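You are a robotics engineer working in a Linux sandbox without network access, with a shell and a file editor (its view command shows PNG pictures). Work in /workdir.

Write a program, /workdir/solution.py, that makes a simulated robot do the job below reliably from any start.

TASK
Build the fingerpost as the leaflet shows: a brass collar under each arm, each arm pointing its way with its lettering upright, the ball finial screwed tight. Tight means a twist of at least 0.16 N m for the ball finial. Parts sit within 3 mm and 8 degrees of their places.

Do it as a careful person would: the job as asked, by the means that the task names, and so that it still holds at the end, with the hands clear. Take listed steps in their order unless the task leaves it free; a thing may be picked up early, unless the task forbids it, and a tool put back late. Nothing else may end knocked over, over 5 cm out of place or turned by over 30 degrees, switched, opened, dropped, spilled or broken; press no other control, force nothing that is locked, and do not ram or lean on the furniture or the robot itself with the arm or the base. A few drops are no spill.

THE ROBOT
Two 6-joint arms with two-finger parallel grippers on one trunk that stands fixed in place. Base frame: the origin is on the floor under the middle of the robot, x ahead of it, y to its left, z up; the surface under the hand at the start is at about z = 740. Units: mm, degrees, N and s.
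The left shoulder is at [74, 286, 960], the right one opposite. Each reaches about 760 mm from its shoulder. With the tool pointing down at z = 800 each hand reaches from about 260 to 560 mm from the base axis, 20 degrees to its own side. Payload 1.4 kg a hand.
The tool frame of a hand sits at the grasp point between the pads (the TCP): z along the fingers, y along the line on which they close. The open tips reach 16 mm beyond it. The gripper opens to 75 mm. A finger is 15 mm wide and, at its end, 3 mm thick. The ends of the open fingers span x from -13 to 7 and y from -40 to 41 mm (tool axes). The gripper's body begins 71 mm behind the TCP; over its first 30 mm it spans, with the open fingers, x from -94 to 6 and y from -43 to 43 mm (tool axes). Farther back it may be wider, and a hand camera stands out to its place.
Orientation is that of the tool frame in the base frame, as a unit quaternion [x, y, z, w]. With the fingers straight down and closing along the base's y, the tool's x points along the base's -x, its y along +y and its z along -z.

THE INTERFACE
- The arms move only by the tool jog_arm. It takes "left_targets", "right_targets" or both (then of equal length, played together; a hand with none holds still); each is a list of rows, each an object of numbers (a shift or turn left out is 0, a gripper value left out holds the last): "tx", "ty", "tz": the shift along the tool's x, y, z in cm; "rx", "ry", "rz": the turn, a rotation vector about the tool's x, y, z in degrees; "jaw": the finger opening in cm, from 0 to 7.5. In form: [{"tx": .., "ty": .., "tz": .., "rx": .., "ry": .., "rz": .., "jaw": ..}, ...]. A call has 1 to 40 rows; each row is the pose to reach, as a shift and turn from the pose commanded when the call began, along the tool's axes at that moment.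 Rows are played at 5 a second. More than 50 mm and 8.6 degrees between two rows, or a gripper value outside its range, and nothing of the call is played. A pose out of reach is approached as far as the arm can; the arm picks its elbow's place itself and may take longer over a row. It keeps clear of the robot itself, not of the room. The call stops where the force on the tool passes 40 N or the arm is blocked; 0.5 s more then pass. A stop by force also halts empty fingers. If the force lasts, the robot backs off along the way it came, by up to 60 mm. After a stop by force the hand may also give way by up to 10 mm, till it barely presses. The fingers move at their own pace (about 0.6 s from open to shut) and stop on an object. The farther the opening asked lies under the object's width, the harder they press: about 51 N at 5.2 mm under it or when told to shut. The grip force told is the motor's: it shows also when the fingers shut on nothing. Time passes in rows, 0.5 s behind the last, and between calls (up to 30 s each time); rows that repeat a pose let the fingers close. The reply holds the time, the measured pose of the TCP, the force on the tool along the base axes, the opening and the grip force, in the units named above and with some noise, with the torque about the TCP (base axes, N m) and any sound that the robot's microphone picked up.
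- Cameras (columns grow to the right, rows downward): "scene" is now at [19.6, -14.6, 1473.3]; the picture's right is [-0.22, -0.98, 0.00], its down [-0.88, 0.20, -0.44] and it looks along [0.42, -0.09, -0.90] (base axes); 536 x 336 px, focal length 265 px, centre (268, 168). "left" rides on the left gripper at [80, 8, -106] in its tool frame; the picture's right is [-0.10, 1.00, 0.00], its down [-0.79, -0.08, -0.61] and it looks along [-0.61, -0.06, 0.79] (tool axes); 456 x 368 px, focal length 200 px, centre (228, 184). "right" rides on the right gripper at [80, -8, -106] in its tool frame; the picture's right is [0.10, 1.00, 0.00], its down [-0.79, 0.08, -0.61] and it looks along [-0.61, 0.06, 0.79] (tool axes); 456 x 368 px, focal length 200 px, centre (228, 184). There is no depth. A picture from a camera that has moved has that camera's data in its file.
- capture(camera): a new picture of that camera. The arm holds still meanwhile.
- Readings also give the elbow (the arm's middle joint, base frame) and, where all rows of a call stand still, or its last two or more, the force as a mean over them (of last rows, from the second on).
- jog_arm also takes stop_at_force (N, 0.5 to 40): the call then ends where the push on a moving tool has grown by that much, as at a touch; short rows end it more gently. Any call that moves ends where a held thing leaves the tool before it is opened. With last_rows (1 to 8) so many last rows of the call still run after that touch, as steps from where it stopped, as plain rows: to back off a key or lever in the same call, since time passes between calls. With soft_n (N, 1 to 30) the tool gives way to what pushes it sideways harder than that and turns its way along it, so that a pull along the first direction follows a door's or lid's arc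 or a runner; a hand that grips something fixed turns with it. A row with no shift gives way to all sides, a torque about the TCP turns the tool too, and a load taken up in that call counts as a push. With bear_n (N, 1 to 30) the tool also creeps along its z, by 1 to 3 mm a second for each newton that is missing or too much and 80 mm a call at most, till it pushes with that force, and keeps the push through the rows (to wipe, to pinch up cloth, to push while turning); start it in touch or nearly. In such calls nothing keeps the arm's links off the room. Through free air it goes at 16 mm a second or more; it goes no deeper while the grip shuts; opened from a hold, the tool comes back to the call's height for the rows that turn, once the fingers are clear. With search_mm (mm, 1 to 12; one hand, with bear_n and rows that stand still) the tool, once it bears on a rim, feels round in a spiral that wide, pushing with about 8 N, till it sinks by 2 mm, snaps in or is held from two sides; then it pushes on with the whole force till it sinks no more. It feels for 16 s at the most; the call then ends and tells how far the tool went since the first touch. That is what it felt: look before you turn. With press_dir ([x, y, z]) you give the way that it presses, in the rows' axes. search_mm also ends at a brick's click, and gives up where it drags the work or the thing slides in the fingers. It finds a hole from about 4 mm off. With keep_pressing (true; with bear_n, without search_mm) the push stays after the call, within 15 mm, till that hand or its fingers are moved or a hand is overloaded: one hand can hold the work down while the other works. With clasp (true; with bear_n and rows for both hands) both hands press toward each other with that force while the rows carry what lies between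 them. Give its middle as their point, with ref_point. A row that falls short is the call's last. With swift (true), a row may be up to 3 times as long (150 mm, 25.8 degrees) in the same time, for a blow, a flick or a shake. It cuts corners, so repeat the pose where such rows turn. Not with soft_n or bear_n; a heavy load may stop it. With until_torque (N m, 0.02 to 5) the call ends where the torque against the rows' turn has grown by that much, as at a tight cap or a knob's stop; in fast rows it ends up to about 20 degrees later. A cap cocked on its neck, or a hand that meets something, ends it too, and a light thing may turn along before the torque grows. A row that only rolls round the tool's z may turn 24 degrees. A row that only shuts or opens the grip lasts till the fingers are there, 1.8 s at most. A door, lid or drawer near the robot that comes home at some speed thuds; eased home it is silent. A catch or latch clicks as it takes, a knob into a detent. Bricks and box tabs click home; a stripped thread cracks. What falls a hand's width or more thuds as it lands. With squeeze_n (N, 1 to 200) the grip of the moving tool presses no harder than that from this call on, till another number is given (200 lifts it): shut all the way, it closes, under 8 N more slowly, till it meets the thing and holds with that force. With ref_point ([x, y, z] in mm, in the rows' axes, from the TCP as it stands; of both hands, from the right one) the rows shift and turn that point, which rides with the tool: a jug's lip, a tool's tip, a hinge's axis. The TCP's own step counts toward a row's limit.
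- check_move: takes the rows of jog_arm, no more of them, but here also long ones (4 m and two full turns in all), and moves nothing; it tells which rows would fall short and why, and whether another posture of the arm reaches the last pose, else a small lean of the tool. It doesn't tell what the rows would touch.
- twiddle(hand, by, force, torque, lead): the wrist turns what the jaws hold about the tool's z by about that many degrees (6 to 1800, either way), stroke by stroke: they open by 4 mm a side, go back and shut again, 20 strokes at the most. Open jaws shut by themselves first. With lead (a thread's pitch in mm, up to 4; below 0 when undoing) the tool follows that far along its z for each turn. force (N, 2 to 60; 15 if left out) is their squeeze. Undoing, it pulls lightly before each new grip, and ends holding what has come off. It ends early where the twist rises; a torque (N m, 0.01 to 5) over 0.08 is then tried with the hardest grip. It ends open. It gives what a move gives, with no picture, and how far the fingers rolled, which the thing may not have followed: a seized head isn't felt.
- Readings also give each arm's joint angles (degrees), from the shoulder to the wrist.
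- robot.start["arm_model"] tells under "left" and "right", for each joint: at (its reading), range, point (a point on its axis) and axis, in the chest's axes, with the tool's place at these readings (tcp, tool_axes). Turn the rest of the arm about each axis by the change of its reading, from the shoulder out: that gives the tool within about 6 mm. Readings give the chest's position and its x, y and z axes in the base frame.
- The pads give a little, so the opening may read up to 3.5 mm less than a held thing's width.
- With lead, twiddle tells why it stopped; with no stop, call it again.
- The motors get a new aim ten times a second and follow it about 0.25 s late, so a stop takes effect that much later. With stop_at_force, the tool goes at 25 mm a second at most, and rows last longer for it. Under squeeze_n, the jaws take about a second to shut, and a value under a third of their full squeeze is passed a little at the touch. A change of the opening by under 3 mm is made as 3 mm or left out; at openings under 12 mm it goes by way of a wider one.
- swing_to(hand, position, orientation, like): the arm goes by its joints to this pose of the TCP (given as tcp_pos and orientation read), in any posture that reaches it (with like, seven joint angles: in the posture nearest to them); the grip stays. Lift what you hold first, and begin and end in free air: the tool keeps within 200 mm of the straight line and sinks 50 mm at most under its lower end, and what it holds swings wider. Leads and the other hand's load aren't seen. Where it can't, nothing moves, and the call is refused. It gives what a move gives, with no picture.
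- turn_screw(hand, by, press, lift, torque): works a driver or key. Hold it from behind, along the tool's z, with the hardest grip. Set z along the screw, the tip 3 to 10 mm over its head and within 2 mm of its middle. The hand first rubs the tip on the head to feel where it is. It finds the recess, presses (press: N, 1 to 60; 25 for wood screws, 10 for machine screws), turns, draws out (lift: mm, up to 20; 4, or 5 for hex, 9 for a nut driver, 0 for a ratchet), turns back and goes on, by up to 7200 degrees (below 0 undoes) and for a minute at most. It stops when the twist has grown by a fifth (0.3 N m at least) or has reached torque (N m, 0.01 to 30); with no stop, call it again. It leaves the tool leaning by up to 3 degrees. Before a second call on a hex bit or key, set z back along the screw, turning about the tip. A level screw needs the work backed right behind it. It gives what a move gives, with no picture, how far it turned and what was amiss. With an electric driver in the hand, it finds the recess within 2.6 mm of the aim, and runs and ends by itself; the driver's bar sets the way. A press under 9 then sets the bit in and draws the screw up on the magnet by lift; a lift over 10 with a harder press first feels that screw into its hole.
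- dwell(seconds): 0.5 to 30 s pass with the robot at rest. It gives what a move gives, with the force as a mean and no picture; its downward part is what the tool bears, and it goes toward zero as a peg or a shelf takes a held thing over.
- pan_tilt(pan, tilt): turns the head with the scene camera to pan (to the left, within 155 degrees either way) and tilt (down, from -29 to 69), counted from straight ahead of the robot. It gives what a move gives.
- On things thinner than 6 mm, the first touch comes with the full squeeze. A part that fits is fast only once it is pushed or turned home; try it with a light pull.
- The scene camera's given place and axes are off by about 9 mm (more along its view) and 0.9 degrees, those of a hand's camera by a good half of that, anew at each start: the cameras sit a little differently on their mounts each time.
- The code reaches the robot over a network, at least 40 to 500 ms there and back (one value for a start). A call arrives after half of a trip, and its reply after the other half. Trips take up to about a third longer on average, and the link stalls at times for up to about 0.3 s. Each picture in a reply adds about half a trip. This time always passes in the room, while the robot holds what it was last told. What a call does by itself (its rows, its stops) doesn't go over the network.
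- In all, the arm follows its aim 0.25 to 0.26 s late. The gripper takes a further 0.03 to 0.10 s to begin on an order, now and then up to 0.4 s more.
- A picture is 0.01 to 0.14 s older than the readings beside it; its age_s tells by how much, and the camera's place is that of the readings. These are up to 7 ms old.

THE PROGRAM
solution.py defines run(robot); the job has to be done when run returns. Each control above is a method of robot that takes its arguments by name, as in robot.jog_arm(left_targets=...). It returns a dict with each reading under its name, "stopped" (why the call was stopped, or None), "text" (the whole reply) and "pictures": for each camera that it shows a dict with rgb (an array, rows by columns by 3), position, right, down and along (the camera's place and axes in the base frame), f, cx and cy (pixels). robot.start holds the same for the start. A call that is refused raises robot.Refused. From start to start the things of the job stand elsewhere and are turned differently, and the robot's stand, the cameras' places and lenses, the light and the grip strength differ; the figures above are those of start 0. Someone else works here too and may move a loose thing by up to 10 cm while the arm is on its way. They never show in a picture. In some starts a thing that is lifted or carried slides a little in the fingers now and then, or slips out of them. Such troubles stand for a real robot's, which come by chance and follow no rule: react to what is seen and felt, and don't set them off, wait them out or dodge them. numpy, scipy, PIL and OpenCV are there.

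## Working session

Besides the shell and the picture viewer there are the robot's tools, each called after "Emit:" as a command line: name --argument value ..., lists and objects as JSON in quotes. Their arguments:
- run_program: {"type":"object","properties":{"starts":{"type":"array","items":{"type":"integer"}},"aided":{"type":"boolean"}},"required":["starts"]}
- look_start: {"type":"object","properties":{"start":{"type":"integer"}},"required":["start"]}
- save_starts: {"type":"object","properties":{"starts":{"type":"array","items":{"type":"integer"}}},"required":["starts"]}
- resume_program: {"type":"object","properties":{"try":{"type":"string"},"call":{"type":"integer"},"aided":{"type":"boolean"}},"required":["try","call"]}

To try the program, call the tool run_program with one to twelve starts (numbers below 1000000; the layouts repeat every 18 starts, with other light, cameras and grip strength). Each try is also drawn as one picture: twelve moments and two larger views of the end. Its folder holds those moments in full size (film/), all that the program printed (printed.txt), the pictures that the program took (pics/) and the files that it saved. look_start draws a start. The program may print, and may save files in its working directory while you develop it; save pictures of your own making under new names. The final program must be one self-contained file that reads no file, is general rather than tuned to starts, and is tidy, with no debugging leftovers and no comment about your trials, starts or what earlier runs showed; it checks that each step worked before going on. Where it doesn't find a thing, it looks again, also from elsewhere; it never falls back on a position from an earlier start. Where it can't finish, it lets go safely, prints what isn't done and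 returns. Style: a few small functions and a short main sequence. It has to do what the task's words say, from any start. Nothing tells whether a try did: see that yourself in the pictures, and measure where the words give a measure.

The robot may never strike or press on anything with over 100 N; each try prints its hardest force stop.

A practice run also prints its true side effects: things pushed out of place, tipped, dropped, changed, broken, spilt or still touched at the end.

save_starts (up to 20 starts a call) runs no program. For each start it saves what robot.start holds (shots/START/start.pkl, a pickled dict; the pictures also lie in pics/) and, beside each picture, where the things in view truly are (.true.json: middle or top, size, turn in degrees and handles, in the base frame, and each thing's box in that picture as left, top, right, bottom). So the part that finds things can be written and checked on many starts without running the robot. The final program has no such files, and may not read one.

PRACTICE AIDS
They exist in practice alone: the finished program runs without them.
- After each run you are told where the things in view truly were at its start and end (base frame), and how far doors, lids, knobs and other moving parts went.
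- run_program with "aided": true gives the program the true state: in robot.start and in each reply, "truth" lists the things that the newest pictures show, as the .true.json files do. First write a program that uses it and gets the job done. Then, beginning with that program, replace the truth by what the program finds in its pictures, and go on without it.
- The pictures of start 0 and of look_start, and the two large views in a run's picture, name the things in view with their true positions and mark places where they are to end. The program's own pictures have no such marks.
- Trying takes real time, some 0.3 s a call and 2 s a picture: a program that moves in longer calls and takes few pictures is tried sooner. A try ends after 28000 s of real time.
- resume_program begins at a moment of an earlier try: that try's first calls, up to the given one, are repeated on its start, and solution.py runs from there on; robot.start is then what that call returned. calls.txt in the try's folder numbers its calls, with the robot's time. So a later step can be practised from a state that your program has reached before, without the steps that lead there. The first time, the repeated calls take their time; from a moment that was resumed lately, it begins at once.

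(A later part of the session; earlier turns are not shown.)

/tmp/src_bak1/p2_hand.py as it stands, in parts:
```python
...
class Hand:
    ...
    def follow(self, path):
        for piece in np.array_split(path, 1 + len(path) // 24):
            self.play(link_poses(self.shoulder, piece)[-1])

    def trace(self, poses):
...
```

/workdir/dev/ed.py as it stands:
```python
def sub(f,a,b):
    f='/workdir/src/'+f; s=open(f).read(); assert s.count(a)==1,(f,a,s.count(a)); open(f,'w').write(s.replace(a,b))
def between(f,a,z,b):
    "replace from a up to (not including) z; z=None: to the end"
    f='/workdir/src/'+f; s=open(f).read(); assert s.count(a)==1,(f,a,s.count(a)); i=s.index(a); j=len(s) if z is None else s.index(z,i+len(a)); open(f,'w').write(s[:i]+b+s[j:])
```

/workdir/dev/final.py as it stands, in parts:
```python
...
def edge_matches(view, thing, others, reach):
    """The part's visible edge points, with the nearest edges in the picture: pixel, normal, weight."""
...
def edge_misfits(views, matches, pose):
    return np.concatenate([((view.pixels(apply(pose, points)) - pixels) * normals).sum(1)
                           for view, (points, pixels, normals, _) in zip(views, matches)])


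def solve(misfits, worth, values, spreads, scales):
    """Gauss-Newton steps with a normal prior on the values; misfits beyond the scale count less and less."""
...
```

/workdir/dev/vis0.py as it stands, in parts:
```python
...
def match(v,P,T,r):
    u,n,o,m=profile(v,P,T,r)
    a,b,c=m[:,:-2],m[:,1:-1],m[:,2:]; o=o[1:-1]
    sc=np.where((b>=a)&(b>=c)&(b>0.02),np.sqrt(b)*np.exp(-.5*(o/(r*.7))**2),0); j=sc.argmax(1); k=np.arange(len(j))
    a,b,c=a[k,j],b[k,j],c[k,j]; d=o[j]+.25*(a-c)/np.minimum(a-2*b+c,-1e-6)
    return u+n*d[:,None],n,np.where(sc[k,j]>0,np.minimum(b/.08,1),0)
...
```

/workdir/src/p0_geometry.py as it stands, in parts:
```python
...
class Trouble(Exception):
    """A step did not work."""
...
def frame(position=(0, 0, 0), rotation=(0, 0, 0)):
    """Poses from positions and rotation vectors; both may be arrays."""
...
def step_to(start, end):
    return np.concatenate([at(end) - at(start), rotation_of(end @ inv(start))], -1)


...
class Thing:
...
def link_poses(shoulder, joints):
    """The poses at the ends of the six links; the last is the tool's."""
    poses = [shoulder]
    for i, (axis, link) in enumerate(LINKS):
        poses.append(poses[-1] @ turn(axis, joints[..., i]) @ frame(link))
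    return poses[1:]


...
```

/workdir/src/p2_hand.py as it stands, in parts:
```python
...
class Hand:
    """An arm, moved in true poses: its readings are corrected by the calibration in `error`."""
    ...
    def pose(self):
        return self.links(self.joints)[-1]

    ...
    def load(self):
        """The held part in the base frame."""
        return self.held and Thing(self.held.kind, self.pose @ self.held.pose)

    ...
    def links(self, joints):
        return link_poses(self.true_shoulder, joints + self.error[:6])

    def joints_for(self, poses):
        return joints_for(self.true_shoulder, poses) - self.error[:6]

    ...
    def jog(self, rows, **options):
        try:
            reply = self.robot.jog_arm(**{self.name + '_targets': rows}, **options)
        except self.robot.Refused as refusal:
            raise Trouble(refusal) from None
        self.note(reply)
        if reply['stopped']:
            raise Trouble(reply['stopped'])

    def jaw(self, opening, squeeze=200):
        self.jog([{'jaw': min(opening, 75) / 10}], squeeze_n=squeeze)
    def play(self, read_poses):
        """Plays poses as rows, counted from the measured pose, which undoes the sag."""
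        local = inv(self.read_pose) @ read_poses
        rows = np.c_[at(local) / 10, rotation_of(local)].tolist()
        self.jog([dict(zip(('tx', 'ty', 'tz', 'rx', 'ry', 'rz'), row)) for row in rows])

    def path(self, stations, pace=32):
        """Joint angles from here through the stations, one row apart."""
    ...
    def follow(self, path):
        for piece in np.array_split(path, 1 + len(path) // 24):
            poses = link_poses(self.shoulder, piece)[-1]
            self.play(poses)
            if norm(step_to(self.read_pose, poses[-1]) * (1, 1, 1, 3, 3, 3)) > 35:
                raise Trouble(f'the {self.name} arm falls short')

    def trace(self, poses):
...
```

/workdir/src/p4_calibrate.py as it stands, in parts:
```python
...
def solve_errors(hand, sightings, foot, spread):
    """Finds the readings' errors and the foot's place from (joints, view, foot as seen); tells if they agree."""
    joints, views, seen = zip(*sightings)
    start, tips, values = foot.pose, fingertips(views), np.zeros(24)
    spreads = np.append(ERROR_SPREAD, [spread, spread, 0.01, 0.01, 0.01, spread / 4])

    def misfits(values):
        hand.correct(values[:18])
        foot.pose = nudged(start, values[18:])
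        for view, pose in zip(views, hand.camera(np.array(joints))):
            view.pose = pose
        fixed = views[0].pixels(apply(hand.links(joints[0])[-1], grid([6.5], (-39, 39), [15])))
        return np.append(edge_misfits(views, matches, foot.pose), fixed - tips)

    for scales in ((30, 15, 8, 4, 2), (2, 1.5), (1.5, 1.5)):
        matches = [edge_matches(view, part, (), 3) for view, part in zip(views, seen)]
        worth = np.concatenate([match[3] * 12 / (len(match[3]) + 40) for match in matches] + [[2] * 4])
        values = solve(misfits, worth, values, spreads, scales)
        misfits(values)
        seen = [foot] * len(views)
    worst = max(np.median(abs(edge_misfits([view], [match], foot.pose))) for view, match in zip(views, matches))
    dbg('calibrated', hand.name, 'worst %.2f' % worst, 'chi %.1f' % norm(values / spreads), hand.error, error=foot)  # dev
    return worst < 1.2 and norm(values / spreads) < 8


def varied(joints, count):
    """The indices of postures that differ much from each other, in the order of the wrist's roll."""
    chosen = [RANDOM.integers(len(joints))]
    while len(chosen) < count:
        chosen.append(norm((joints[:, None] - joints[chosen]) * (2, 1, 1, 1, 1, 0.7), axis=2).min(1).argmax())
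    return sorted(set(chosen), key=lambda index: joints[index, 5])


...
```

Emit:
run_program --starts '[1,2,4,5,6,7,8,12,14,16]' --aided true

```text
start 1: the program ran to its end; ended at 371 s after 194 calls; force stops 0; side effects: none; picture: runs/030_start1/film.png
truly, at the start (base frame, mm): iron signpost foot middle [416.0, 42.0, 762.0], turned -14.0 degrees; square post middle [388.0, -240.0, 758.0], turned 90.0 degrees; brass collar middle [286.0, -299.0, 750.0], turned 2.0 degrees; blue sign arm middle [440.0, 374.0, 757.0], turned -94.0 degrees; brass collar middle [298.0, -370.0, 750.0], turned 90.0 degrees; yellow sign arm middle [267.0, 386.0, 757.0], turned -94.0 degrees; brass collar middle [388.0, -310.0, 750.0], turned 90.0 degrees; green sign arm middle [503.0, 343.0, 757.0], turned 95.0 degrees; brass collar middle [388.0, -370.0, 750.0], turned 90.0 degrees; red sign arm middle [325.0, 382.0, 757.0], turned -94.0 degrees; brass collar middle [341.0, -296.0, 750.0], turned -21.0 degrees; white sign arm middle [383.0, 378.0, 757.0], turned -94.0 degrees; ball finial middle [660.0, -219.0, 755.0], turned -79.0 degrees; collar tray middle [388.0, -305.0, 746.0], turned -90.0 degrees; sign arm tray middle [382.0, 377.0, 746.0], turned -94.0 degrees; fingerpost leaflet middle [698.0, 143.0, 873.0], turned -87.0 degrees
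truly, at the end (base frame, mm): iron signpost foot middle [476.0, 83.0, 762.0], turned -13.0 degrees; square post middle [388.0, -240.0, 758.0], turned 90.0 degrees; brass collar middle [286.0, -299.0, 750.0], turned 2.0 degrees; blue sign arm middle [440.0, 374.0, 757.0], turned -94.0 degrees; brass collar middle [298.0, -370.0, 750.0], turned 90.0 degrees; yellow sign arm middle [267.0, 386.0, 757.0], turned -94.0 degrees; brass collar middle [388.0, -310.0, 750.0], turned 90.0 degrees; green sign arm middle [503.0, 343.0, 757.0], turned 95.0 degrees; brass collar middle [388.0, -370.0, 750.0], turned 90.0 degrees; red sign arm middle [325.0, 382.0, 757.0], turned -94.0 degrees; brass collar middle [341.0, -296.0, 750.0], turned -21.0 degrees; white sign arm middle [383.0, 378.0, 757.0], turned -94.0 degrees; ball finial middle [660.0, -219.0, 755.0], turned -79.0 degrees; sign arm tray middle [382.0, 377.0, 746.0], turned -94.0 degrees; collar tray middle [388.0, -305.0, 746.0], turned -90.0 degrees; orange t-shirt middle [547.0, -590.0, 775.0], its own corners (two of the hem, then the upper outer ends) [[466.0, -585.0, 742.0], [542.0, -567.0, 741.0], [563.0, -688.0, 741.0], [486.0, -517.0, 743.0]], the middle of its top edge [639.0, -643.0, 742.0], 17% lying open
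find the parts: the pictures of the foot do not agree
place the foot: the left arm falls short
place the foot: the left arm falls short
place the foot: the foot part is not where it was
place the foot: the left arm falls short
place the foot: the left arm falls short
place the foot: the left arm falls short
Not done: place the foot, fit the post, fit the collar under the blue arm, fit the blue arm, fit the collar under the yellow arm, fit the yellow arm, fit the collar under the green arm, fit the green arm, fit the collar under the red arm, fit the red arm, fit the collar under the white arm, fit the white arm, screw the finial tight, move the hands clear

start 2: the program ran to its end; ended at 340 s after 204 calls; force stops 0; side effects: none; picture: runs/030_start2/film.png
truly, at the start (base frame, mm): iron signpost foot middle [470.0, -65.0, 762.0], turned 48.0 degrees; square post middle [386.0, -338.0, 758.0], turned 90.0 degrees; brass collar middle [402.0, -232.0, 746.0], turned 48.0 degrees; blue sign arm middle [446.0, 266.0, 757.0], turned -90.0 degrees; brass collar middle [297.0, -469.0, 750.0], turned 90.0 degrees; yellow sign arm middle [272.0, 266.0, 757.0], turned -90.0 degrees; brass collar middle [386.0, -408.0, 750.0], turned 90.0 degrees; green sign arm middle [623.0, 299.0, 753.0], turned -64.0 degrees; brass collar middle [387.0, -468.0, 750.0], turned 90.0 degrees; red sign arm middle [330.0, 266.0, 757.0], turned -90.0 degrees; brass collar middle [483.0, -226.0, 746.0], turned 138.0 degrees; white sign arm middle [388.0, 266.0, 757.0], turned -90.0 degrees; ball finial middle [521.0, -472.0, 759.0], turned -109.0 degrees; collar tray middle [386.0, -403.0, 746.0], turned -90.0 degrees; sign arm tray middle [388.0, 265.0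, 746.0], turned -90.0 degrees; fingerpost leaflet middle [721.0, -193.0, 873.0], turned -88.0 degrees
truly, at the end (base frame, mm): iron signpost foot middle [467.0, -66.0, 762.0], turned 48.0 degrees; square post middle [386.0, -338.0, 758.0], turned 90.0 degrees; brass collar middle [402.0, -232.0, 746.0], turned 48.0 degrees; blue sign arm middle [446.0, 266.0, 757.0], turned -90.0 degrees; brass collar middle [297.0, -469.0, 750.0], turned 90.0 degrees; yellow sign arm middle [272.0, 266.0, 757.0], turned -90.0 degrees; brass collar middle [386.0, -408.0, 750.0], turned 90.0 degrees; green sign arm middle [623.0, 299.0, 753.0], turned -64.0 degrees; brass collar middle [387.0, -468.0, 750.0], turned 90.0 degrees; red sign arm middle [330.0, 266.0, 757.0], turned -90.0 degrees; brass collar middle [483.0, -226.0, 746.0], turned 138.0 degrees; white sign arm middle [388.0, 266.0, 757.0], turned -90.0 degrees; ball finial middle [521.0, -472.0, 759.0], turned -109.0 degrees; collar tray middle [386.0, -403.0, 746.0], turned -90.0 degrees; sign arm tray middle [388.0, 265.0, 746.0], turned -90.0 degrees; orange t-shirt middle [547.0, -690.0, 775.0], its own corners (two of the hem, then the upper outer ends) [[466.0, -685.0, 742.0], [542.0, -667.0, 741.0], [563.0, -788.0, 741.0], [486.0, -617.0, 743.0]], the middle of its top edge [639.0, -743.0, 742.0], 17% lying open
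place the foot: the right arm falls short
place the foot: the right arm falls short
place the foot: the right arm falls short
place the foot: the right arm falls short
place the foot: the right arm falls short
place the foot: the right arm falls short
Not done: place the foot, fit the post, fit the collar under the blue arm, fit the blue arm, fit the collar under the yellow arm, fit the yellow arm, fit the collar under the green arm, fit the green arm, fit the collar under the red arm, fit the red arm, fit the collar under the white arm, fit the white arm, screw the finial tight, move the hands clear

start 4: the program ran to its end; ended at 324 s after 192 calls; force stops 0; side effects: none; picture: runs/030_start4/film.png
truly, at the start (base frame, mm): iron signpost foot middle [441.0, 95.0, 762.0], turned 28.0 degrees; square post middle [438.0, -290.0, 758.0], turned 90.0 degrees; brass collar middle [507.0, -142.0, 746.0], turned -21.0 degrees; blue sign arm middle [500.0, 346.0, 757.0], turned -87.0 degrees; brass collar middle [348.0, -420.0, 750.0], turned 90.0 degrees; yellow sign arm middle [326.0, 338.0, 757.0], turned -87.0 degrees; brass collar middle [438.0, -360.0, 750.0], turned 90.0 degrees; green sign arm middle [625.0, 165.0, 753.0], turned -108.0 degrees; brass collar middle [438.0, -420.0, 750.0], turned 90.0 degrees; red sign arm middle [384.0, 341.0, 757.0], turned -87.0 degrees; brass collar middle [438.0, -193.0, 746.0], turned -146.0 degrees; white sign arm middle [442.0, 343.0, 757.0], turned -87.0 degrees; ball finial middle [571.0, -445.0, 759.0], turned -1.0 degrees; collar tray middle [438.0, -355.0, 746.0], turned -90.0 degrees; sign arm tray middle [442.0, 342.0, 746.0], turned -87.0 degrees; orange t-shirt middle [597.0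, -640.0, 775.0], its own corners (two of the hem, then the upper outer ends) [[516.0, -635.0, 742.0], [592.0, -617.0, 741.0], [613.0, -738.0, 741.0], [536.0, -567.0, 743.0]], the middle of its top edge [689.0, -693.0, 742.0], 17% lying open
truly, at the end (base frame, mm): iron signpost foot middle [433.0, 93.0, 762.0], turned 30.0 degrees; square post middle [438.0, -290.0, 758.0], turned 90.0 degrees; brass collar middle [507.0, -142.0, 746.0], turned -21.0 degrees; blue sign arm middle [500.0, 346.0, 757.0], turned -87.0 degrees; brass collar middle [348.0, -420.0, 750.0], turned 90.0 degrees; yellow sign arm middle [326.0, 338.0, 757.0], turned -87.0 degrees; brass collar middle [438.0, -360.0, 750.0], turned 90.0 degrees; green sign arm middle [625.0, 165.0, 753.0], turned -108.0 degrees; brass collar middle [438.0, -420.0, 750.0], turned 90.0 degrees; red sign arm middle [384.0, 341.0, 757.0], turned -87.0 degrees; brass collar middle [438.0, -193.0, 746.0], turned -146.0 degrees; white sign arm middle [442.0, 343.0, 757.0], turned -87.0 degrees; ball finial middle [571.0, -445.0, 759.0], turned -1.0 degrees; collar tray middle [438.0, -355.0, 746.0], turned -90.0 degrees; sign arm tray middle [442.0, 342.0, 746.0], turned -87.0 degrees; orange t-shirt middle [597.0, -640.0, 775.0], its own corners (two of the hem, then the upper outer ends) [[516.0, -635.0, 742.0], [592.0, -617.0, 741.0], [613.0, -738.0, 741.0], [536.0, -567.0, 743.0]], the middle of its top edge [689.0, -693.0, 742.0], 17% lying open
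place the foot: the left arm falls short
place the foot: the left arm falls short
place the foot: the left arm falls short
place the foot: the left arm falls short
place the foot: the left arm falls short
place the foot: the left arm falls short
Not done: place the foot, fit the post, fit the collar under the blue arm, fit the blue arm, fit the collar under the yellow arm, fit the yellow arm, fit the collar under the green arm, fit the green arm, fit the collar under the red arm, fit the red arm, fit the collar under the white arm, fit the white arm, screw the finial tight, move the hands clear

start 5: the program ran to its end; ended at 304 s after 194 calls; force stops 0; side effects: none; picture: runs/030_start5/film.png
truly, at the start (base frame, mm): iron signpost foot middle [446.0, 21.0, 762.0], turned 11.0 degrees; square post middle [388.0, -240.0, 758.0], turned 90.0 degrees; brass collar middle [321.0, -320.0, 750.0], turned -163.0 degrees; blue sign arm middle [445.0, 369.0, 757.0], turned -90.0 degrees; brass collar middle [298.0, -370.0, 750.0], turned 90.0 degrees; yellow sign arm middle [271.0, 371.0, 757.0], turned -90.0 degrees; brass collar middle [388.0, -310.0, 750.0], turned 90.0 degrees; green sign arm middle [552.0, 235.0, 753.0], turned -151.0 degrees; brass collar middle [388.0, -370.0, 750.0], turned 90.0 degrees; red sign arm middle [329.0, 370.0, 757.0], turned -90.0 degrees; brass collar middle [543.0, -173.0, 746.0], turned -5.0 degrees; white sign arm middle [387.0, 370.0, 757.0], turned -90.0 degrees; ball finial middle [579.0, -346.0, 755.0], turned -10.0 degrees; collar tray middle [388.0, -305.0, 746.0], turned -90.0 degrees; sign arm tray middle [387.0, 369.0, 746.0], turned -90.0 degrees; orange t-shirt middle [547.0, -590.0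, 775.0], its own corners (two of the hem, then the upper outer ends) [[466.0, -585.0, 742.0], [542.0, -567.0, 741.0], [563.0, -688.0, 741.0], [486.0, -517.0, 743.0]], the middle of its top edge [639.0, -643.0, 742.0], 17% lying open
truly, at the end (base frame, mm): iron signpost foot middle [445.0, 24.0, 762.0], turned 15.0 degrees; square post middle [388.0, -240.0, 758.0], turned 90.0 degrees; brass collar middle [321.0, -320.0, 750.0], turned -163.0 degrees; blue sign arm middle [445.0, 369.0, 757.0], turned -90.0 degrees; brass collar middle [298.0, -370.0, 750.0], turned 90.0 degrees; yellow sign arm middle [271.0, 371.0, 757.0], turned -90.0 degrees; brass collar middle [388.0, -310.0, 750.0], turned 90.0 degrees; green sign arm middle [552.0, 235.0, 753.0], turned -151.0 degrees; brass collar middle [388.0, -370.0, 750.0], turned 90.0 degrees; red sign arm middle [329.0, 370.0, 757.0], turned -90.0 degrees; brass collar middle [543.0, -173.0, 746.0], turned -5.0 degrees; white sign arm middle [387.0, 370.0, 757.0], turned -90.0 degrees; ball finial middle [579.0, -346.0, 755.0], turned -10.0 degrees; sign arm tray middle [387.0, 369.0, 746.0], turned -90.0 degrees; collar tray middle [388.0, -305.0, 746.0], turned -90.0 degrees; orange t-shirt middle [547.0, -590.0, 775.0], its own corners (two of the hem, then the upper outer ends) [[466.0, -585.0, 742.0], [542.0, -567.0, 741.0], [563.0, -688.0, 741.0], [486.0, -517.0, 743.0]], the middle of its top edge [639.0, -643.0, 742.0], 17% lying open
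place the foot: the left arm falls short
place the foot: the left arm falls short
place the foot: the left arm falls short
place the foot: the left arm falls short
place the foot: the left arm falls short
place the foot: the left arm falls short
Not done: place the foot, fit the post, fit the collar under the blue arm, fit the blue arm, fit the collar under the yellow arm, fit the yellow arm, fit the collar under the green arm, fit the green arm, fit the collar under the red arm, fit the red arm, fit the collar under the white arm, fit the white arm, screw the finial tight, move the hands clear

start 6: the program ran to its end; ended at 315 s after 201 calls; force stops 0; side effects: none; picture: runs/030_start6/film.png
truly, at the start (base frame, mm): iron signpost foot middle [520.0, -58.0, 762.0], turned -103.0 degrees; square post middle [488.0, -330.0, 758.0], turned 88.0 degrees; blue sign arm middle [541.0, 231.0, 757.0], turned -90.0 degrees; brass collar middle [393.0, -456.0, 750.0], turned 88.0 degrees; yellow sign arm middle [367.0, 229.0, 757.0], turned -90.0 degrees; brass collar middle [485.0, -400.0, 750.0], turned 88.0 degrees; green sign arm middle [742.0, 229.0, 753.0], turned 26.0 degrees; brass collar middle [483.0, -460.0, 750.0], turned 88.0 degrees; red sign arm middle [425.0, 230.0, 757.0], turned -90.0 degrees; brass collar middle [594.0, -388.0, 750.0], turned 105.0 degrees; white sign arm middle [483.0, 230.0, 757.0], turned -90.0 degrees; ball finial middle [758.0, -323.0, 755.0], turned -173.0 degrees; collar tray middle [485.0, -395.0, 746.0], turned -92.0 degrees; sign arm tray middle [483.0, 229.0, 746.0], turned -90.0 degrees
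truly, at the end (base frame, mm): iron signpost foot middle [520.0, -53.0, 762.0], turned -97.0 degrees; square post middle [488.0, -330.0, 758.0], turned 88.0 degrees; brass collar middle [582.0, -232.0, 746.0], turned 32.0 degrees; blue sign arm middle [541.0, 231.0, 757.0], turned -90.0 degrees; brass collar middle [393.0, -456.0, 750.0], turned 88.0 degrees; yellow sign arm middle [367.0, 229.0, 757.0], turned -90.0 degrees; brass collar middle [485.0, -400.0, 750.0], turned 88.0 degrees; green sign arm middle [742.0, 229.0, 753.0], turned 26.0 degrees; brass collar middle [483.0, -460.0, 750.0], turned 88.0 degrees; red sign arm middle [425.0, 230.0, 757.0], turned -90.0 degrees; brass collar middle [594.0, -388.0, 750.0], turned 105.0 degrees; white sign arm middle [483.0, 230.0, 757.0], turned -90.0 degrees; ball finial middle [758.0, -323.0, 755.0], turned -173.0 degrees; collar tray middle [485.0, -395.0, 746.0], turned -92.0 degrees; sign arm tray middle [483.0, 229.0, 746.0], turned -90.0 degrees
place the foot: the right arm falls short
place the foot: the right arm falls short
place the foot: the right arm falls short
place the foot: the right arm falls short
place the foot: the right arm falls short
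place the foot: the right arm falls short
Not done: place the foot, fit the post, fit the collar under the blue arm, fit the blue arm, fit the collar under the yellow arm, fit the yellow arm, fit the collar under the green arm, fit the green arm, fit the collar under the red arm, fit the red arm, fit the collar under the white arm, fit the white arm, screw the finial tight, move the hands clear

start 7: the program ran to its end; ended at 316 s after 187 calls; force stops 0; side effects: none; picture: runs/030_start7/film.png
truly, at the start (base frame, mm): iron signpost foot middle [479.0, 17.0, 762.0], turned -26.0 degrees; square post middle [438.0, -240.0, 758.0], turned 90.0 degrees; brass collar middle [450.0, -175.0, 746.0], turned -75.0 degrees; blue sign arm middle [496.0, 366.0, 757.0], turned -90.0 degrees; brass collar middle [348.0, -370.0, 750.0], turned 90.0 degrees; yellow sign arm middle [322.0, 366.0, 757.0], turned -90.0 degrees; brass collar middle [438.0, -310.0, 750.0], turned 90.0 degrees; green sign arm middle [729.0, 277.0, 753.0], turned -18.0 degrees; brass collar middle [438.0, -370.0, 750.0], turned 90.0 degrees; red sign arm middle [380.0, 366.0, 757.0], turned -90.0 degrees; brass collar middle [540.0, -176.0, 746.0], turned -134.0 degrees; white sign arm middle [438.0, 366.0, 757.0], turned -90.0 degrees; ball finial middle [570.0, -392.0, 759.0], turned 131.0 degrees; collar tray middle [438.0, -305.0, 746.0], turned -90.0 degrees; sign arm tray middle [438.0, 365.0, 746.0], turned -90.0 degrees; orange t-shirt middle [597.0, -590.0, 775.0], its own corners (two of the hem, then the upper outer ends) [[516.0, -585.0, 742.0], [592.0, -567.0, 741.0], [613.0, -688.0, 741.0], [536.0, -517.0, 743.0]], the middle of its top edge [689.0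, -643.0, 742.0], 17% lying open
truly, at the end (base frame, mm): iron signpost foot middle [477.0, 20.0, 762.0], turned -27.0 degrees; square post middle [438.0, -240.0, 758.0], turned 90.0 degrees; brass collar middle [450.0, -175.0, 746.0], turned -75.0 degrees; blue sign arm middle [496.0, 366.0, 757.0], turned -90.0 degrees; brass collar middle [348.0, -370.0, 750.0], turned 90.0 degrees; yellow sign arm middle [322.0, 366.0, 757.0], turned -90.0 degrees; brass collar middle [438.0, -310.0, 750.0], turned 90.0 degrees; green sign arm middle [729.0, 277.0, 753.0], turned -18.0 degrees; brass collar middle [438.0, -370.0, 750.0], turned 90.0 degrees; red sign arm middle [380.0, 366.0, 757.0], turned -90.0 degrees; brass collar middle [540.0, -176.0, 746.0], turned -134.0 degrees; white sign arm middle [438.0, 366.0, 757.0], turned -90.0 degrees; ball finial middle [570.0, -392.0, 759.0], turned 131.0 degrees; sign arm tray middle [438.0, 365.0, 746.0], turned -90.0 degrees; collar tray middle [438.0, -305.0, 746.0], turned -90.0 degrees; orange t-shirt middle [597.0, -590.0, 775.0], its own corners (two of the hem, then the upper outer ends) [[516.0, -585.0, 742.0], [592.0, -567.0, 741.0], [613.0, -688.0, 741.0], [536.0, -517.0, 743.0]], the middle of its top edge [689.0, -643.0, 742.0], 17% lying open
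find the parts: the pictures of the foot do not agree
place the foot: the left arm falls short
place the foot: the left arm falls short
place the foot: the left arm falls short
place the foot: the left arm falls short
place the foot: the left arm falls short
place the foot: the left arm falls short
while withdrawing: the left arm falls short
Not done: place the foot, fit the post, fit the collar under the blue arm, fit the blue arm, fit the collar under the yellow arm, fit the yellow arm, fit the collar under the green arm, fit the green arm, fit the collar under the red arm, fit the red arm, fit the collar under the white arm, fit the white arm, screw the finial tight, move the hands clear

start 8: the program ran to its end; ended at 370 s after 179 calls; force stops 0; side effects: none; picture: runs/030_start8/film.png
truly, at the start (base frame, mm): iron signpost foot middle [442.0, -6.0, 762.0], turned 86.0 degrees; square post middle [388.0, -290.0, 758.0], turned 90.0 degrees; brass collar middle [292.0, -325.0, 750.0], turned -99.0 degrees; blue sign arm middle [441.0, 302.0, 757.0], turned -91.0 degrees; brass collar middle [298.0, -420.0, 750.0], turned 90.0 degrees; yellow sign arm middle [267.0, 306.0, 757.0], turned -91.0 degrees; brass collar middle [388.0, -360.0, 750.0], turned 90.0 degrees; green sign arm middle [674.0, 285.0, 753.0], turned 26.0 degrees; brass collar middle [388.0, -420.0, 750.0], turned 90.0 degrees; red sign arm middle [325.0, 305.0, 757.0], turned -91.0 degrees; brass collar middle [461.0, -185.0, 746.0], turned -161.0 degrees; white sign arm middle [383.0, 303.0, 757.0], turned -91.0 degrees; ball finial middle [582.0, -270.0, 755.0], turned -104.0 degrees; sign arm tray middle [383.0, 302.0, 746.0], turned -91.0 degrees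; collar tray middle [388.0, -355.0, 746.0], turned -90.0 degrees
truly, at the end (base frame, mm): iron signpost foot middle [436.0, -11.0, 762.0], turned 83.0 degrees; square post middle [388.0, -290.0, 758.0], turned 90.0 degrees; brass collar middle [292.0, -325.0, 750.0], turned -99.0 degrees; blue sign arm middle [441.0, 302.0, 757.0], turned -91.0 degrees; brass collar middle [298.0, -420.0, 750.0], turned 90.0 degrees; yellow sign arm middle [267.0, 306.0, 757.0], turned -91.0 degrees; brass collar middle [388.0, -360.0, 750.0], turned 90.0 degrees; green sign arm middle [674.0, 285.0, 753.0], turned 26.0 degrees; brass collar middle [388.0, -420.0, 750.0], turned 90.0 degrees; red sign arm middle [325.0, 305.0, 757.0], turned -91.0 degrees; brass collar middle [461.0, -185.0, 746.0], turned -161.0 degrees; white sign arm middle [383.0, 303.0, 757.0], turned -91.0 degrees; ball finial middle [582.0, -270.0, 755.0], turned -104.0 degrees; collar tray middle [388.0, -355.0, 746.0], turned -90.0 degrees; sign arm tray middle [383.0, 302.0, 746.0], turned -91.0 degrees; orange t-shirt middle [547.0, -640.0, 775.0], its own corners (two of the hem, then the upper outer ends) [[466.0, -635.0, 742.0], [542.0, -617.0, 741.0], [563.0, -738.0, 741.0], [486.0, -567.0, 743.0]], the middle of its top edge [639.0, -693.0, 742.0], 17% lying open
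place the foot: the left arm falls short
place the foot: the left arm falls short
place the foot: the left arm falls short
place the foot: the left arm falls short
place the foot: the left arm falls short
place the foot: the left arm falls short
Not done: place the foot, fit the post, fit the collar under the blue arm, fit the blue arm, fit the collar under the yellow arm, fit the yellow arm, fit the collar under the green arm, fit the green arm, fit the collar under the red arm, fit the red arm, fit the collar under the white arm, fit the white arm, screw the finial tight, move the hands clear

start 12: the program ran to its end; ended at 295 s after 151 calls; force stops 0; side effects: fp foot is still touched; picture: runs/030_start12/film.png
truly, at the start (base frame, mm): iron signpost foot middle [586.0, 40.0, 762.0], turned 62.0 degrees; square post middle [488.0, -190.0, 758.0], turned 90.0 degrees; brass collar middle [402.0, -52.0, 746.0], turned 146.0 degrees; blue sign arm middle [550.0, 430.0, 757.0], turned -85.0 degrees; brass collar middle [398.0, -320.0, 750.0], turned 90.0 degrees; yellow sign arm middle [377.0, 414.0, 757.0], turned -85.0 degrees; brass collar middle [488.0, -260.0, 750.0], turned 90.0 degrees; green sign arm middle [608.0, 436.0, 757.0], turned -85.0 degrees; brass collar middle [488.0, -320.0, 750.0], turned 90.0 degrees; red sign arm middle [435.0, 419.0, 757.0], turned -85.0 degrees; brass collar middle [485.0, -95.0, 746.0], turned -48.0 degrees; white sign arm middle [492.0, 425.0, 757.0], turned -85.0 degrees; ball finial middle [690.0, -183.0, 755.0], turned 97.0 degrees; sign arm tray middle [492.0, 424.0, 746.0], turned -85.0 degrees; collar tray middle [488.0, -255.0, 746.0], turned -90.0 degrees; orange t-shirt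 middle [647.0, -540.0, 775.0], its own corners (two of the hem, then the upper outer ends) [[567.0, -535.0, 742.0], [642.0, -517.0, 741.0], [664.0, -638.0, 741.0], [586.0, -467.0, 743.0]], the middle of its top edge [739.0, -592.0, 742.0], 17% lying open
truly, at the end (base frame, mm): iron signpost foot middle [496.0, 380.0, 845.0], turned 100.0 degrees; square post middle [488.0, -190.0, 758.0], turned 90.0 degrees; brass collar middle [402.0, -52.0, 746.0], turned 146.0 degrees; blue sign arm middle [550.0, 433.0, 757.0], turned -84.0 degrees; brass collar middle [398.0, -320.0, 750.0], turned 90.0 degrees; yellow sign arm middle [377.0, 415.0, 757.0], turned -84.0 degrees; brass collar middle [488.0, -260.0, 750.0], turned 90.0 degrees; green sign arm middle [607.0, 438.0, 757.0], turned -84.0 degrees; brass collar middle [488.0, -320.0, 750.0], turned 90.0 degrees; red sign arm middle [434.0, 421.0, 757.0], turned -84.0 degrees; brass collar middle [485.0, -95.0, 746.0], turned -48.0 degrees; white sign arm middle [492.0, 427.0, 757.0], turned -84.0 degrees; ball finial middle [690.0, -183.0, 755.0], turned 97.0 degrees; sign arm tray middle [492.0, 427.0, 746.0], turned -84.0 degrees; fingerpost leaflet middle [815.0, 156.0, 873.0], turned -93.0 degrees; collar tray middle [488.0, -255.0, 746.0], turned -90.0 degrees
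place the foot: the left arm falls short
place the foot: the left arm falls short
place the foot: no foot part in sight
place the foot: the left arm falls short
place the foot: the left arm falls short
place the foot: the left arm falls short
while withdrawing: the left arm falls short
while withdrawing: stopped in row 3 (left hand): the arm was blocked; the commanded pose is now the measured one
while withdrawing: the left arm falls short
Not done: place the foot, fit the post, fit the collar under the blue arm, fit the blue arm, fit the collar under the yellow arm, fit the yellow arm, fit the collar under the green arm, fit the green arm, fit the collar under the red arm, fit the red arm, fit the collar under the white arm, fit the white arm, screw the finial tight, move the hands clear

start 14: the program ran to its end; ended at 325 s after 201 calls; force stops 0; side effects: none; picture: runs/030_start14/film.png
truly, at the start (base frame, mm): iron signpost foot middle [527.0, 150.0, 762.0], turned -87.0 degrees; square post middle [501.0, -181.0, 758.0], turned 94.0 degrees; brass collar middle [643.0, -163.0, 750.0], turned 171.0 degrees; blue sign arm middle [537.0, 436.0, 757.0], turned -90.0 degrees; brass collar middle [420.0, -317.0, 750.0], turned 94.0 degrees; yellow sign arm middle [363.0, 436.0, 757.0], turned -90.0 degrees; brass collar middle [506.0, -251.0, 750.0], turned 94.0 degrees; green sign arm middle [738.0, 338.0, 753.0], turned -107.0 degrees; brass collar middle [510.0, -311.0, 750.0], turned 94.0 degrees; red sign arm middle [421.0, 436.0, 757.0], turned -90.0 degrees; brass collar middle [513.0, -57.0, 746.0], turned -13.0 degrees; white sign arm middle [479.0, 436.0, 757.0], turned -90.0 degrees; ball finial middle [642.0,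 -279.0, 759.0], turned -87.0 degrees; sign arm tray middle [479.0, 435.0, 746.0], turned -90.0 degrees; collar tray middle [505.0, -246.0, 746.0], turned -86.0 degrees; orange t-shirt middle [647.0, -540.0, 775.0], its own corners (two of the hem, then the upper outer ends) [[567.0, -535.0, 742.0], [642.0, -517.0, 741.0], [664.0, -638.0, 741.0], [586.0, -467.0, 743.0]], the middle of its top edge [739.0, -592.0, 742.0], 17% lying open
truly, at the end (base frame, mm): iron signpost foot middle [523.0, 149.0, 762.0], turned -89.0 degrees; square post middle [501.0, -181.0, 758.0], turned 94.0 degrees; brass collar middle [643.0, -163.0, 750.0], turned 171.0 degrees; blue sign arm middle [537.0, 436.0, 757.0], turned -90.0 degrees; brass collar middle [420.0, -317.0, 750.0], turned 94.0 degrees; yellow sign arm middle [363.0, 436.0, 757.0], turned -90.0 degrees; brass collar middle [506.0, -251.0, 750.0], turned 94.0 degrees; green sign arm middle [738.0, 338.0, 753.0], turned -107.0 degrees; brass collar middle [510.0, -311.0, 750.0], turned 94.0 degrees; red sign arm middle [421.0, 436.0, 757.0], turned -90.0 degrees; white sign arm middle [479.0, 436.0, 757.0], turned -90.0 degrees; ball finial middle [642.0, -279.0, 759.0], turned -87.0 degrees; sign arm tray middle [479.0, 435.0, 746.0], turned -90.0 degrees; orange t-shirt middle [647.0, -540.0, 775.0], its own corners (two of the hem, then the upper outer ends) [[567.0, -535.0, 742.0], [642.0, -517.0, 741.0], [664.0, -638.0, 741.0], [586.0, -467.0, 743.0]], the middle of its top edge [739.0, -592.0, 742.0], 17% lying open; collar tray middle [505.0, -246.0, 746.0], turned -86.0 degrees
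find the parts: the pictures of the foot do not agree
find the parts: the pictures of the foot do not agree
place the foot: the left arm falls short
place the foot: the left arm falls short
place the foot: the left arm falls short
place the foot: the left arm falls short
place the foot: the left arm falls short
place the foot: the left arm falls short
Not done: place the foot, fit the post, fit the collar under the blue arm, fit the blue arm, fit the collar under the yellow arm, fit the yellow arm, fit the collar under the green arm, fit the green arm, fit the collar under the red arm, fit the red arm, fit the collar under the white arm, fit the white arm, screw the finial tight, move the hands clear

start 16: the program ran to its end; ended at 402 s after 220 calls; force stops 0; side effects: none; picture: runs/030_start16/film.png
truly, at the start (base frame, mm): iron signpost foot middle [462.0, -4.0, 762.0], turned -12.0 degrees; square post middle [452.0, -193.0, 758.0], turned 93.0 degrees; brass collar middle [334.0, -37.0, 746.0], turned 78.0 degrees; blue sign arm middle [490.0, 409.0, 757.0], turned -101.0 degrees; brass collar middle [369.0, -328.0, 750.0], turned 93.0 degrees; yellow sign arm middle [319.0, 443.0, 757.0], turned -101.0 degrees; brass collar middle [456.0, -263.0, 750.0], turned 93.0 degrees; green sign arm middle [562.0, 380.0, 757.0], turned 75.0 degrees; brass collar middle [459.0, -323.0, 750.0], turned 93.0 degrees; red sign arm middle [376.0, 432.0, 757.0], turned -101.0 degrees; brass collar middle [537.0, -105.0, 746.0], turned 95.0 degrees; white sign arm middle [433.0, 420.0, 757.0], turned -101.0 degrees; ball finial middle [594.0, -341.0, 759.0], turned 44.0 degrees; collar tray middle [456.0, -258.0, 746.0], turned -87.0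 degrees; sign arm tray middle [433.0, 419.0, 746.0], turned -101.0 degrees
truly, at the end (base frame, mm): iron signpost foot middle [419.0, -55.0, 762.0], turned -12.0 degrees; square post middle [452.0, -193.0, 758.0], turned 93.0 degrees; brass collar middle [334.0, -37.0, 746.0], turned 78.0 degrees; blue sign arm middle [490.0, 409.0, 757.0], turned -101.0 degrees; brass collar middle [369.0, -328.0, 750.0], turned 93.0 degrees; yellow sign arm middle [319.0, 443.0, 757.0], turned -101.0 degrees; brass collar middle [456.0, -263.0, 750.0], turned 93.0 degrees; green sign arm middle [562.0, 380.0, 757.0], turned 75.0 degrees; brass collar middle [459.0, -323.0, 750.0], turned 93.0 degrees; red sign arm middle [376.0, 432.0, 757.0], turned -101.0 degrees; brass collar middle [537.0, -105.0, 746.0], turned 95.0 degrees; white sign arm middle [433.0, 420.0, 757.0], turned -101.0 degrees; ball finial middle [594.0, -341.0, 759.0], turned 44.0 degrees; sign arm tray middle [433.0, 419.0, 746.0], turned -101.0 degrees; orange t-shirt middle [597.0, -540.0, 775.0], its own corners (two of the hem, then the upper outer ends) [[516.0, -535.0, 742.0], [592.0, -517.0, 741.0], [613.0, -638.0, 741.0], [536.0, -467.0, 743.0]], the middle of its top edge [689.0, -593.0, 742.0], 17% lying open; collar tray middle [456.0, -258.0, 746.0], turned -87.0 degrees
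find the parts: the pictures of the foot do not agree
find the parts: the pictures of the foot do not agree
place the foot: the left arm falls short
place the foot: the left arm falls short
place the foot: the left arm falls short
place the foot: the left arm falls short
place the foot: the left arm falls short
place the foot: the foot part is not where it was
Not done: place the foot, fit the post, fit the collar under the blue arm, fit the blue arm, fit the collar under the yellow arm, fit the yellow arm, fit the collar under the green arm, fit the green arm, fit the collar under the red arm, fit the red arm, fit the collar under the white arm, fit the white arm, screw the finial tight, move the hands clear
```

```bash
cd /workdir; grep -h -E "calibrated|MOVED|head error" runs/030_start*/log.txt | cut -c1-75 | head -70; grep -v spot runs/030_start12/log.txt | sed -n '20,60p' | cut -c1-190
```

```text
  21   40s calibrated right worst 1.59 chi 3.0 [ 0.1  1.3  0.1  1.5  1.2  3
  44   86s calibrated right worst 0.72 chi 3.1 [ 0.1  1.2 -0.   2.1  1.1  2
  62  120s calibrated left worst 0.75 chi 3.1 [-0.1  1.3  0.1 -0.6 -1.4 -0.
  66  129s head error [ 13.8 -12.5  -0. ] 
      [123] MOVED iron signpost foot (array([416.,  42., 762.]), -14.0, 0) 
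  20   34s calibrated right worst 0.65 chi 3.2 [ 0.   1.3 -0.1  1.  -2.4  0
  38   61s calibrated left worst 0.93 chi 4.2 [ -0.    1.4  -0.3   0.3  -1.
  41   69s head error [27.7 17.3 -0. ] 
  17   28s calibrated right worst 0.69 chi 2.3 [ 0.1  1.4 -0.2 -1.1  0.1  3
  35   53s calibrated left worst 1.22 chi 2.9 [ 0.2  1.3 -0.1 -1.   0.3 -2.
  66  113s calibrated right worst 0.65 chi 2.3 [ 0.1  1.5 -0.2 -1.3 -0.5  2
  84  136s calibrated left worst 0.90 chi 3.5 [ 0.1  1.4  0.1 -1.4  0.1 -2.
  87  143s head error [10.8 -7.5 -0. ] 
      [112] MOVED iron signpost foot (array([527., 150., 762.]), -87.0, 0) 
  21   36s calibrated right worst 1.20 chi 3.1 [ 0.   1.4  0.1  3.4  1.5 -1
  44   80s calibrated right worst 1.70 chi 3.0 [ 0.   1.4  0.   3.9  1.2 -1
  66  121s calibrated right worst 0.69 chi 3.2 [ 0.   1.4 -0.3  3.4  1.4 -1
  84  150s calibrated left worst 1.03 chi 3.6 [-0.4  1.4 -0.1 -2.5 -2.  -0.
  88  158s head error [ 5.6 -2.1 -0. ] 
      [123] MOVED iron signpost foot (array([462.,  -4., 762.]), -12.0, 0) 
      [178] MOVED iron signpost foot (array([465.,  -7., 762.]), -13.0, 0) 
      [217] MOVED iron signpost foot (array([462.,  -3., 762.]), -14.0, 0) 
  21   43s calibrated right worst 1.03 chi 2.9 [ 0.1  1.3  0.1  0.9 -0.6 -0
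  39   70s calibrated left worst 0.52 chi 3.1 [ 0.2  1.4 -0.2 -3.8  0.7 -5.
  42   77s head error [17.7 -1.5 -0. ] 
  21   37s calibrated right worst 0.90 chi 3.0 [-0.   1.3  0.  -3.3 -0.5 -2
  39   69s calibrated left worst 0.83 chi 2.5 [ 0.2  1.2 -0.2  1.9 -0.1 -1.
  42   76s head error [-0.9  7.3  0. ] 
      [122] MOVED iron signpost foot (array([441.,  95., 762.]), 28.0, 0) -
  21   34s calibrated right worst 0.81 chi 1.9 [-0.1  1.3  0.1  0.7 -0.4  0
  39   60s calibrated left worst 1.01 chi 3.5 [ 0.2  1.4  0.3  1.2 -0.5 -0.
  43   68s head error [-0.7 13.4 -0. ] 
  20   32s calibrated right worst 0.78 chi 2.0 [-0.   1.3  0.2  1.5 -0.6  0
  38   58s calibrated left worst 1.10 chi 3.3 [ 0.1  1.4 -0.1 -0.7  0.8  1.
  42   66s head error [-0.4  1.  -0. ] 
      [174] MOVED iron signpost foot (array([520., -58., 762.]), -103.0, 0)
  20   35s calibrated right worst 1.25 chi 3.1 [-0.1  1.3  0.1 -0.2 -1.6  3
  42   78s calibrated right worst 0.67 chi 3.4 [-0.   1.4  0.   0.1 -2.   4
  60  105s calibrated left worst 0.92 chi 3.0 [-0.1  1.3 -0.  -1.2  1.3 -1.
  64  113s head error [-3.9  5.1 -0. ] 
      [138] MOVED iron signpost foot (array([479.,  17., 762.]), -26.0, 0) 
  21   43s calibrated right worst 0.84 chi 2.6 [-0.1  1.3 -0.1  0.1 -1.3 -1
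  39   74s calibrated left worst 0.74 chi 4.4 [-0.1  1.3  0.1  4.3 -0.4  0.
  43   83s head error [-7.4 16.4 -0. ] 
      [155] MOVED iron signpost foot (array([442.,  -6., 762.]), 86.0, 0) -
  43   70s CHECKPOINT 14 cpu 20 
  45   83s locate foot 30 0.42 0.78 ERR [ 1.1 -4.3  0. ] 1.4
  45   83s plan foot hand 1 cost 0.6 take 0.2/0.0 w 60 final [394.5  70.  740. ] q [-25.  64.  42.  44.   3.  -4.] [-38.  31. 104.  21. -15. -39.] 
  49   87s pregrasp foot 0.76 like 0.35 [ 2.8 -1.4  0.6  0.1  0.3 -0. ] ERR [ 4.  -5.7  0.6] 1.4
  54   93s   grip [-0.3 -0.2  2.6 -0.1  0.   0. ] [11.4 -4.5 -1.6] 
  56   96s TROUBLE place the foot the left arm falls short 
  59  100s TROUBLE place the foot the left arm falls short 
  66  108s   put [-1.   1.  -6.2  0.1  0.2 -0.1] [ 11.3  -5.4 -15.6] 
  74  130s locate foot 30 0.51 0.47 ERR [ 1.6 -1.3  0. ] 0.3
  74  130s locate foot 130 0.51 0.44 ERR [ 1.9 -1.5  0. ] 0.4
  79  147s locate foot 30 0.17 0.2 ERR [-373.  -609.8    0. ] 69.7
  79  147s locate foot 130 0.33 0.47 ERR [-381.1 -699.5    0. ] 117.5
  84  164s locate foot 30 0.22 0.22 ERR [-375.6  -67.8    0. ] 30.0
  84  164s locate foot 130 0.24 0.19 ERR [-370.7 -140.6    0. ] 31.1
  89  182s locate foot 30 0.38 0.3 ERR [  4.2 398.3   4. ] 43.6
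  89  182s locate foot 130 0.38 0.26 ERR [  5.3 394.7   4. ] 45.0
  94  197s locate foot 30 0.14 0.27 ERR [-364.5 -403.9    0. ] 24.2
  94  197s locate foot 130 0.19 0.29 ERR [-364. -354.    0.] 23.1
  94  197s TROUBLE place the foot no foot part in sight 
  99  214s locate foot 30 0.5 0.76 ERR [ 5.  -4.8 -0.7] 1.8
  99  214s plan foot hand 1 cost 0.8 take 0.3/0.0 w 60 final [394.5  60.  740. ] q [-25.  66.  38.  47.   3.  -4.] [-39.  32. 102.  22. -16. -40.] 
 104  220s pregrasp foot 0.71 like 0.34 [-1.   1.2  1.1  0.1  0.1 -0.2] ERR [ 4.1 -3.6  0.4] 1.6
 110  228s   grip [ 0.2  0.1  0.1  0.1 -0.2  0. ] [-4.7  2.4  0.2] 
 112  231s TROUBLE place the foot the left arm falls short 
 115  234s TROUBLE place the foot the left arm falls short 
 122  242s   put [-1.4  0.9 -8.9  0.2  0.2  0. ] [  5.5  -1.7 -13.8] 
 131  267s locate foot 30 0.55 0.79 ERR [ 5.6 -3.6 -1.4] 1.7
 131  267s plan foot hand 1 cost 0.7 take 0.3/0.0 w 60 final [394.5  60.  740. ] q [-25.  66.  39.  45.   3.  -4.] [-39.  32. 102.  22. -16. -40.] 
 135  272s pregrasp foot 0.72 like 0.34 [-2.   0.1  1.2 -0.   0.3  0.2] ERR [ 3.7 -3.5 -0.2] 1.9
 139  277s   grip [ 0.4 -1.4  2.5 -0.3 -0.2 -0.1] [-1.  -0.1 -0.7] 
 141  280s TROUBLE place the foot the left arm falls short 
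      [150] stops so far: 1 | stopped in row 3 (left hand): the arm was blocked; the commanded pose is now the measured one
      [151] stops so far: 1
```

```bash
cd /workdir; python - <<'E'
import sys; sys.path.insert(0,'dev')
from ed import *
sub('p2_hand.py',"""            poses = link_poses(self.shoulder, piece)[-1]
            self.play(poses)
            if norm(step_to(self.read_pose, poses[-1]) * (1, 1, 1, 3, 3, 3)) > 35:
                raise Trouble(f'the {self.name} arm falls short')
""","""            self.play(link_poses(self.shoulder, piece)[-1])
""")
sub('p2_hand.py',"""            raise Trouble(reply['stopped'])
""","""            raise Trouble(reply['stopped'])
        return reply['text']
""")
sub('p2_hand.py',"""        self.jog([dict(zip(('tx', 'ty', 'tz', 'rx', 'ry', 'rz'), row)) for row in rows])
""","""        text = self.jog([dict(zip(('tx', 'ty', 'tz', 'rx', 'ry', 'rz'), row)) for row in rows])
        if 'out of reach' in text and norm(step_to(self.read_pose, read_poses[-1]) * (1, 1, 1, 3, 3, 3)) > 20:
            raise Trouble(f'the {self.name} arm falls short')
""")
between('p4_calibrate.py',"    for scales in ((30","def varied(",'''    first_matches = [edge_matches(view, part, (), 3) for view, part in zip(views, seen)]
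    matches = first_matches
    for scales in ((30, 15, 8, 4, 2), (2, 1.5), (1.5, 1.5)):
        worth = np.concatenate([match[3] * 12 / (len(match[3]) + 40) for match in matches] + [[2] * 4])
        values = solve(misfits, worth, values, spreads, scales)
        misfits(values)
        matches = [edge_matches(view, foot, (), 3) for view in views]
    worst = max(np.median(abs(edge_misfits([view], [match], foot.pose))) for view, match in zip(views, first_matches))
    dbg('calibrated', hand.name, 'worst %.2f' % worst, 'chi %.1f' % norm(values / spreads), hand.error, error=foot)  # dev
    return worst < 4 and norm(values / spreads) < 6.5


''')
E
cat > dev/tcal2.py <<'E'
from pic import *
import builtins,time
builtins.dbg=lambda *a,**k:print('   ',*a[:4],end='')
from p7_main import *
class Fake:
    def __init__(s,st): s.start=st
for f in sorted(glob.glob('/workdir/runs/030_start*/d/*cal.pkl')):
    d=load(f); s=int(f.split('start')[1].split('/')[0]); st=pickle.load(open('/workdir/shots/%d/start.pkl'%s,'rb'))
    name='left' if d['mount'][1,3]>0 else 'right'
    for shift in (0,15):
        h=Hand(Fake(st),name); foot=Thing('foot',d['foot'].pose.copy()); seen=[Thing('foot',t.pose) for t in d['seen']]; J=d['joints']
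        P=[v.pose for v in d['views']]
        if shift:  # as if the foot had moved half way through
            J=[h.joints_for(frame((0,shift*(i>3),0))@h.links(q)[-1]) for i,q in enumerate(J)]
        solve_errors(h,list(zip(J,d['views'],seen)),foot,15 if name=='right' else 2)
        for v,p in zip(d['views'],P): v.pose=p
    print(' ',s,len(J))
E
cd dev; OMP_NUM_THREADS=1 python tcal2.py; grep -h "spot" ../runs/030_start12/log.txt | awk '{print $4,$5}' | head -100 | tr '\n' ' '
```

```text
    calibrated right worst 1.75 chi 3.0    calibrated right worst 5.23 chi 3.6  1 8
    calibrated right worst 0.73 chi 3.1    calibrated right worst 4.14 chi 4.5  1 8
    calibrated left worst 0.80 chi 3.1    calibrated left worst 6.03 chi 3.5  1 8
    calibrated right worst 0.62 chi 3.2    calibrated right worst 3.50 chi 4.8  12 8
    calibrated left worst 0.94 chi 4.2    calibrated left worst 4.37 chi 4.9  12 8
    calibrated right worst 0.80 chi 2.3    calibrated right worst 3.38 chi 3.9  14 6
    calibrated left worst 1.41 chi 2.9    calibrated left worst 4.78 chi 5.2  14 7
    calibrated right worst 0.48 chi 2.3    calibrated right worst 0.48 chi 2.3  14 3
    calibrated right worst 0.70 chi 2.3    calibrated right worst 2.56 chi 4.2  14 6
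    calibrated left worst 1.02 chi 3.5    calibrated left worst 6.71 chi 5.1  14 8
    calibrated right worst 1.20 chi 3.1    calibrated right worst 2.64 chi 3.6  16 8
    calibrated right worst 1.82 chi 3.0    calibrated right worst 4.42 chi 4.0  16 8
    calibrated right worst 0.67 chi 3.2    calibrated right worst 8.04 chi 4.1  16 8
    calibrated left worst 1.14 chi 3.6    calibrated left worst 3.20 chi 2.6  16 7
    calibrated right worst 1.06 chi 2.9    calibrated right worst 6.45 chi 4.4  2 7
    calibrated left worst 0.56 chi 3.1    calibrated left worst 6.53 chi 4.5  2 8
    calibrated right worst 0.95 chi 3.0    calibrated right worst 3.70 chi 4.5  4 8
    calibrated left worst 0.84 chi 2.5    calibrated left worst 10.40 chi 2.8  4 8
    calibrated right worst 0.84 chi 1.9    calibrated right worst 8.99 chi 3.4  5 8
    calibrated left worst 1.56 chi 3.5    calibrated left worst 6.21 chi 4.3  5 8
    calibrated right worst 0.87 chi 2.0    calibrated right worst 2.41 chi 4.2  6 7
    calibrated left worst 1.07 chi 3.3    calibrated left worst 4.73 chi 4.4  6 8
    calibrated right worst 1.29 chi 3.1    calibrated right worst 4.66 chi 4.5  7 8
    calibrated right worst 0.68 chi 3.4    calibrated right worst 4.23 chi 4.7  7 8
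    calibrated left worst 1.00 chi 3.0    calibrated left worst 5.39 chi 4.3  7 8
    calibrated right worst 0.84 chi 2.6    calibrated right worst 2.84 chi 4.3  8 8
    calibrated left worst 0.75 chi 4.4    calibrated left worst 3.94 chi 5.5  8 8
leaflet 0.58 tray 0.4 tray 0.37 foot 0.8 blue 0.35 yellow 0.55 green 0.37 red 0.47 white 0.36 post 0.64 finial 0.52 collar 0.56 collar 0.55 collar 0.47 collar 0.35 collar 0.34 foot 0.79 leaflet 0.58 tray 0.4 tray 0.37 foot 0.79 blue 0.34 yellow 0.55 green 0.38 red 0.48 white 0.36 post 0.64 finial 0.52 collar 0.56 collar 0.55 collar 0.48 collar 0.36 collar 0.34 foot 0.78 blue 0.35 yellow 0.55 green 0.37 red 0.48 white 0.36 post 0.64 finial 0.52 collar 0.56 collar 0.57 collar 0.45 collar 0.33 collar 0.32 foot 0.24 blue 0.35 yellow 0.55 green 0.37 red 0.48 white 0.35 post 0.63 finial 0.52 collar 0.56 collar 0.55 collar 0.47 collar 0.35 collar 0.33 foot 0.1 blue 0.34 yellow 0.5 green 0.34 red 0.46 white 0.33 post 0.67 finial 0.52 collar 0.7 collar 0.66 collar 0.6 collar 0.49 collar 0.47 foot 0.25 blue 0.23 yellow 0.61 green 0.19 red 0.2 white 0.26 post 0.28 finial 0.51 collar 0.48 collar 0.48 collar 0.42 collar 0.42 collar 0.44 foot 0.2 blue 0.22 yellow 0.55 green 0.22 red 0.19 white 0.23 post 0.24 finial 0.52 collar 0.57 collar 0.56 collar 0.49 collar 0.36 collar 0.35 foot 0.78 blue 0.33 
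```

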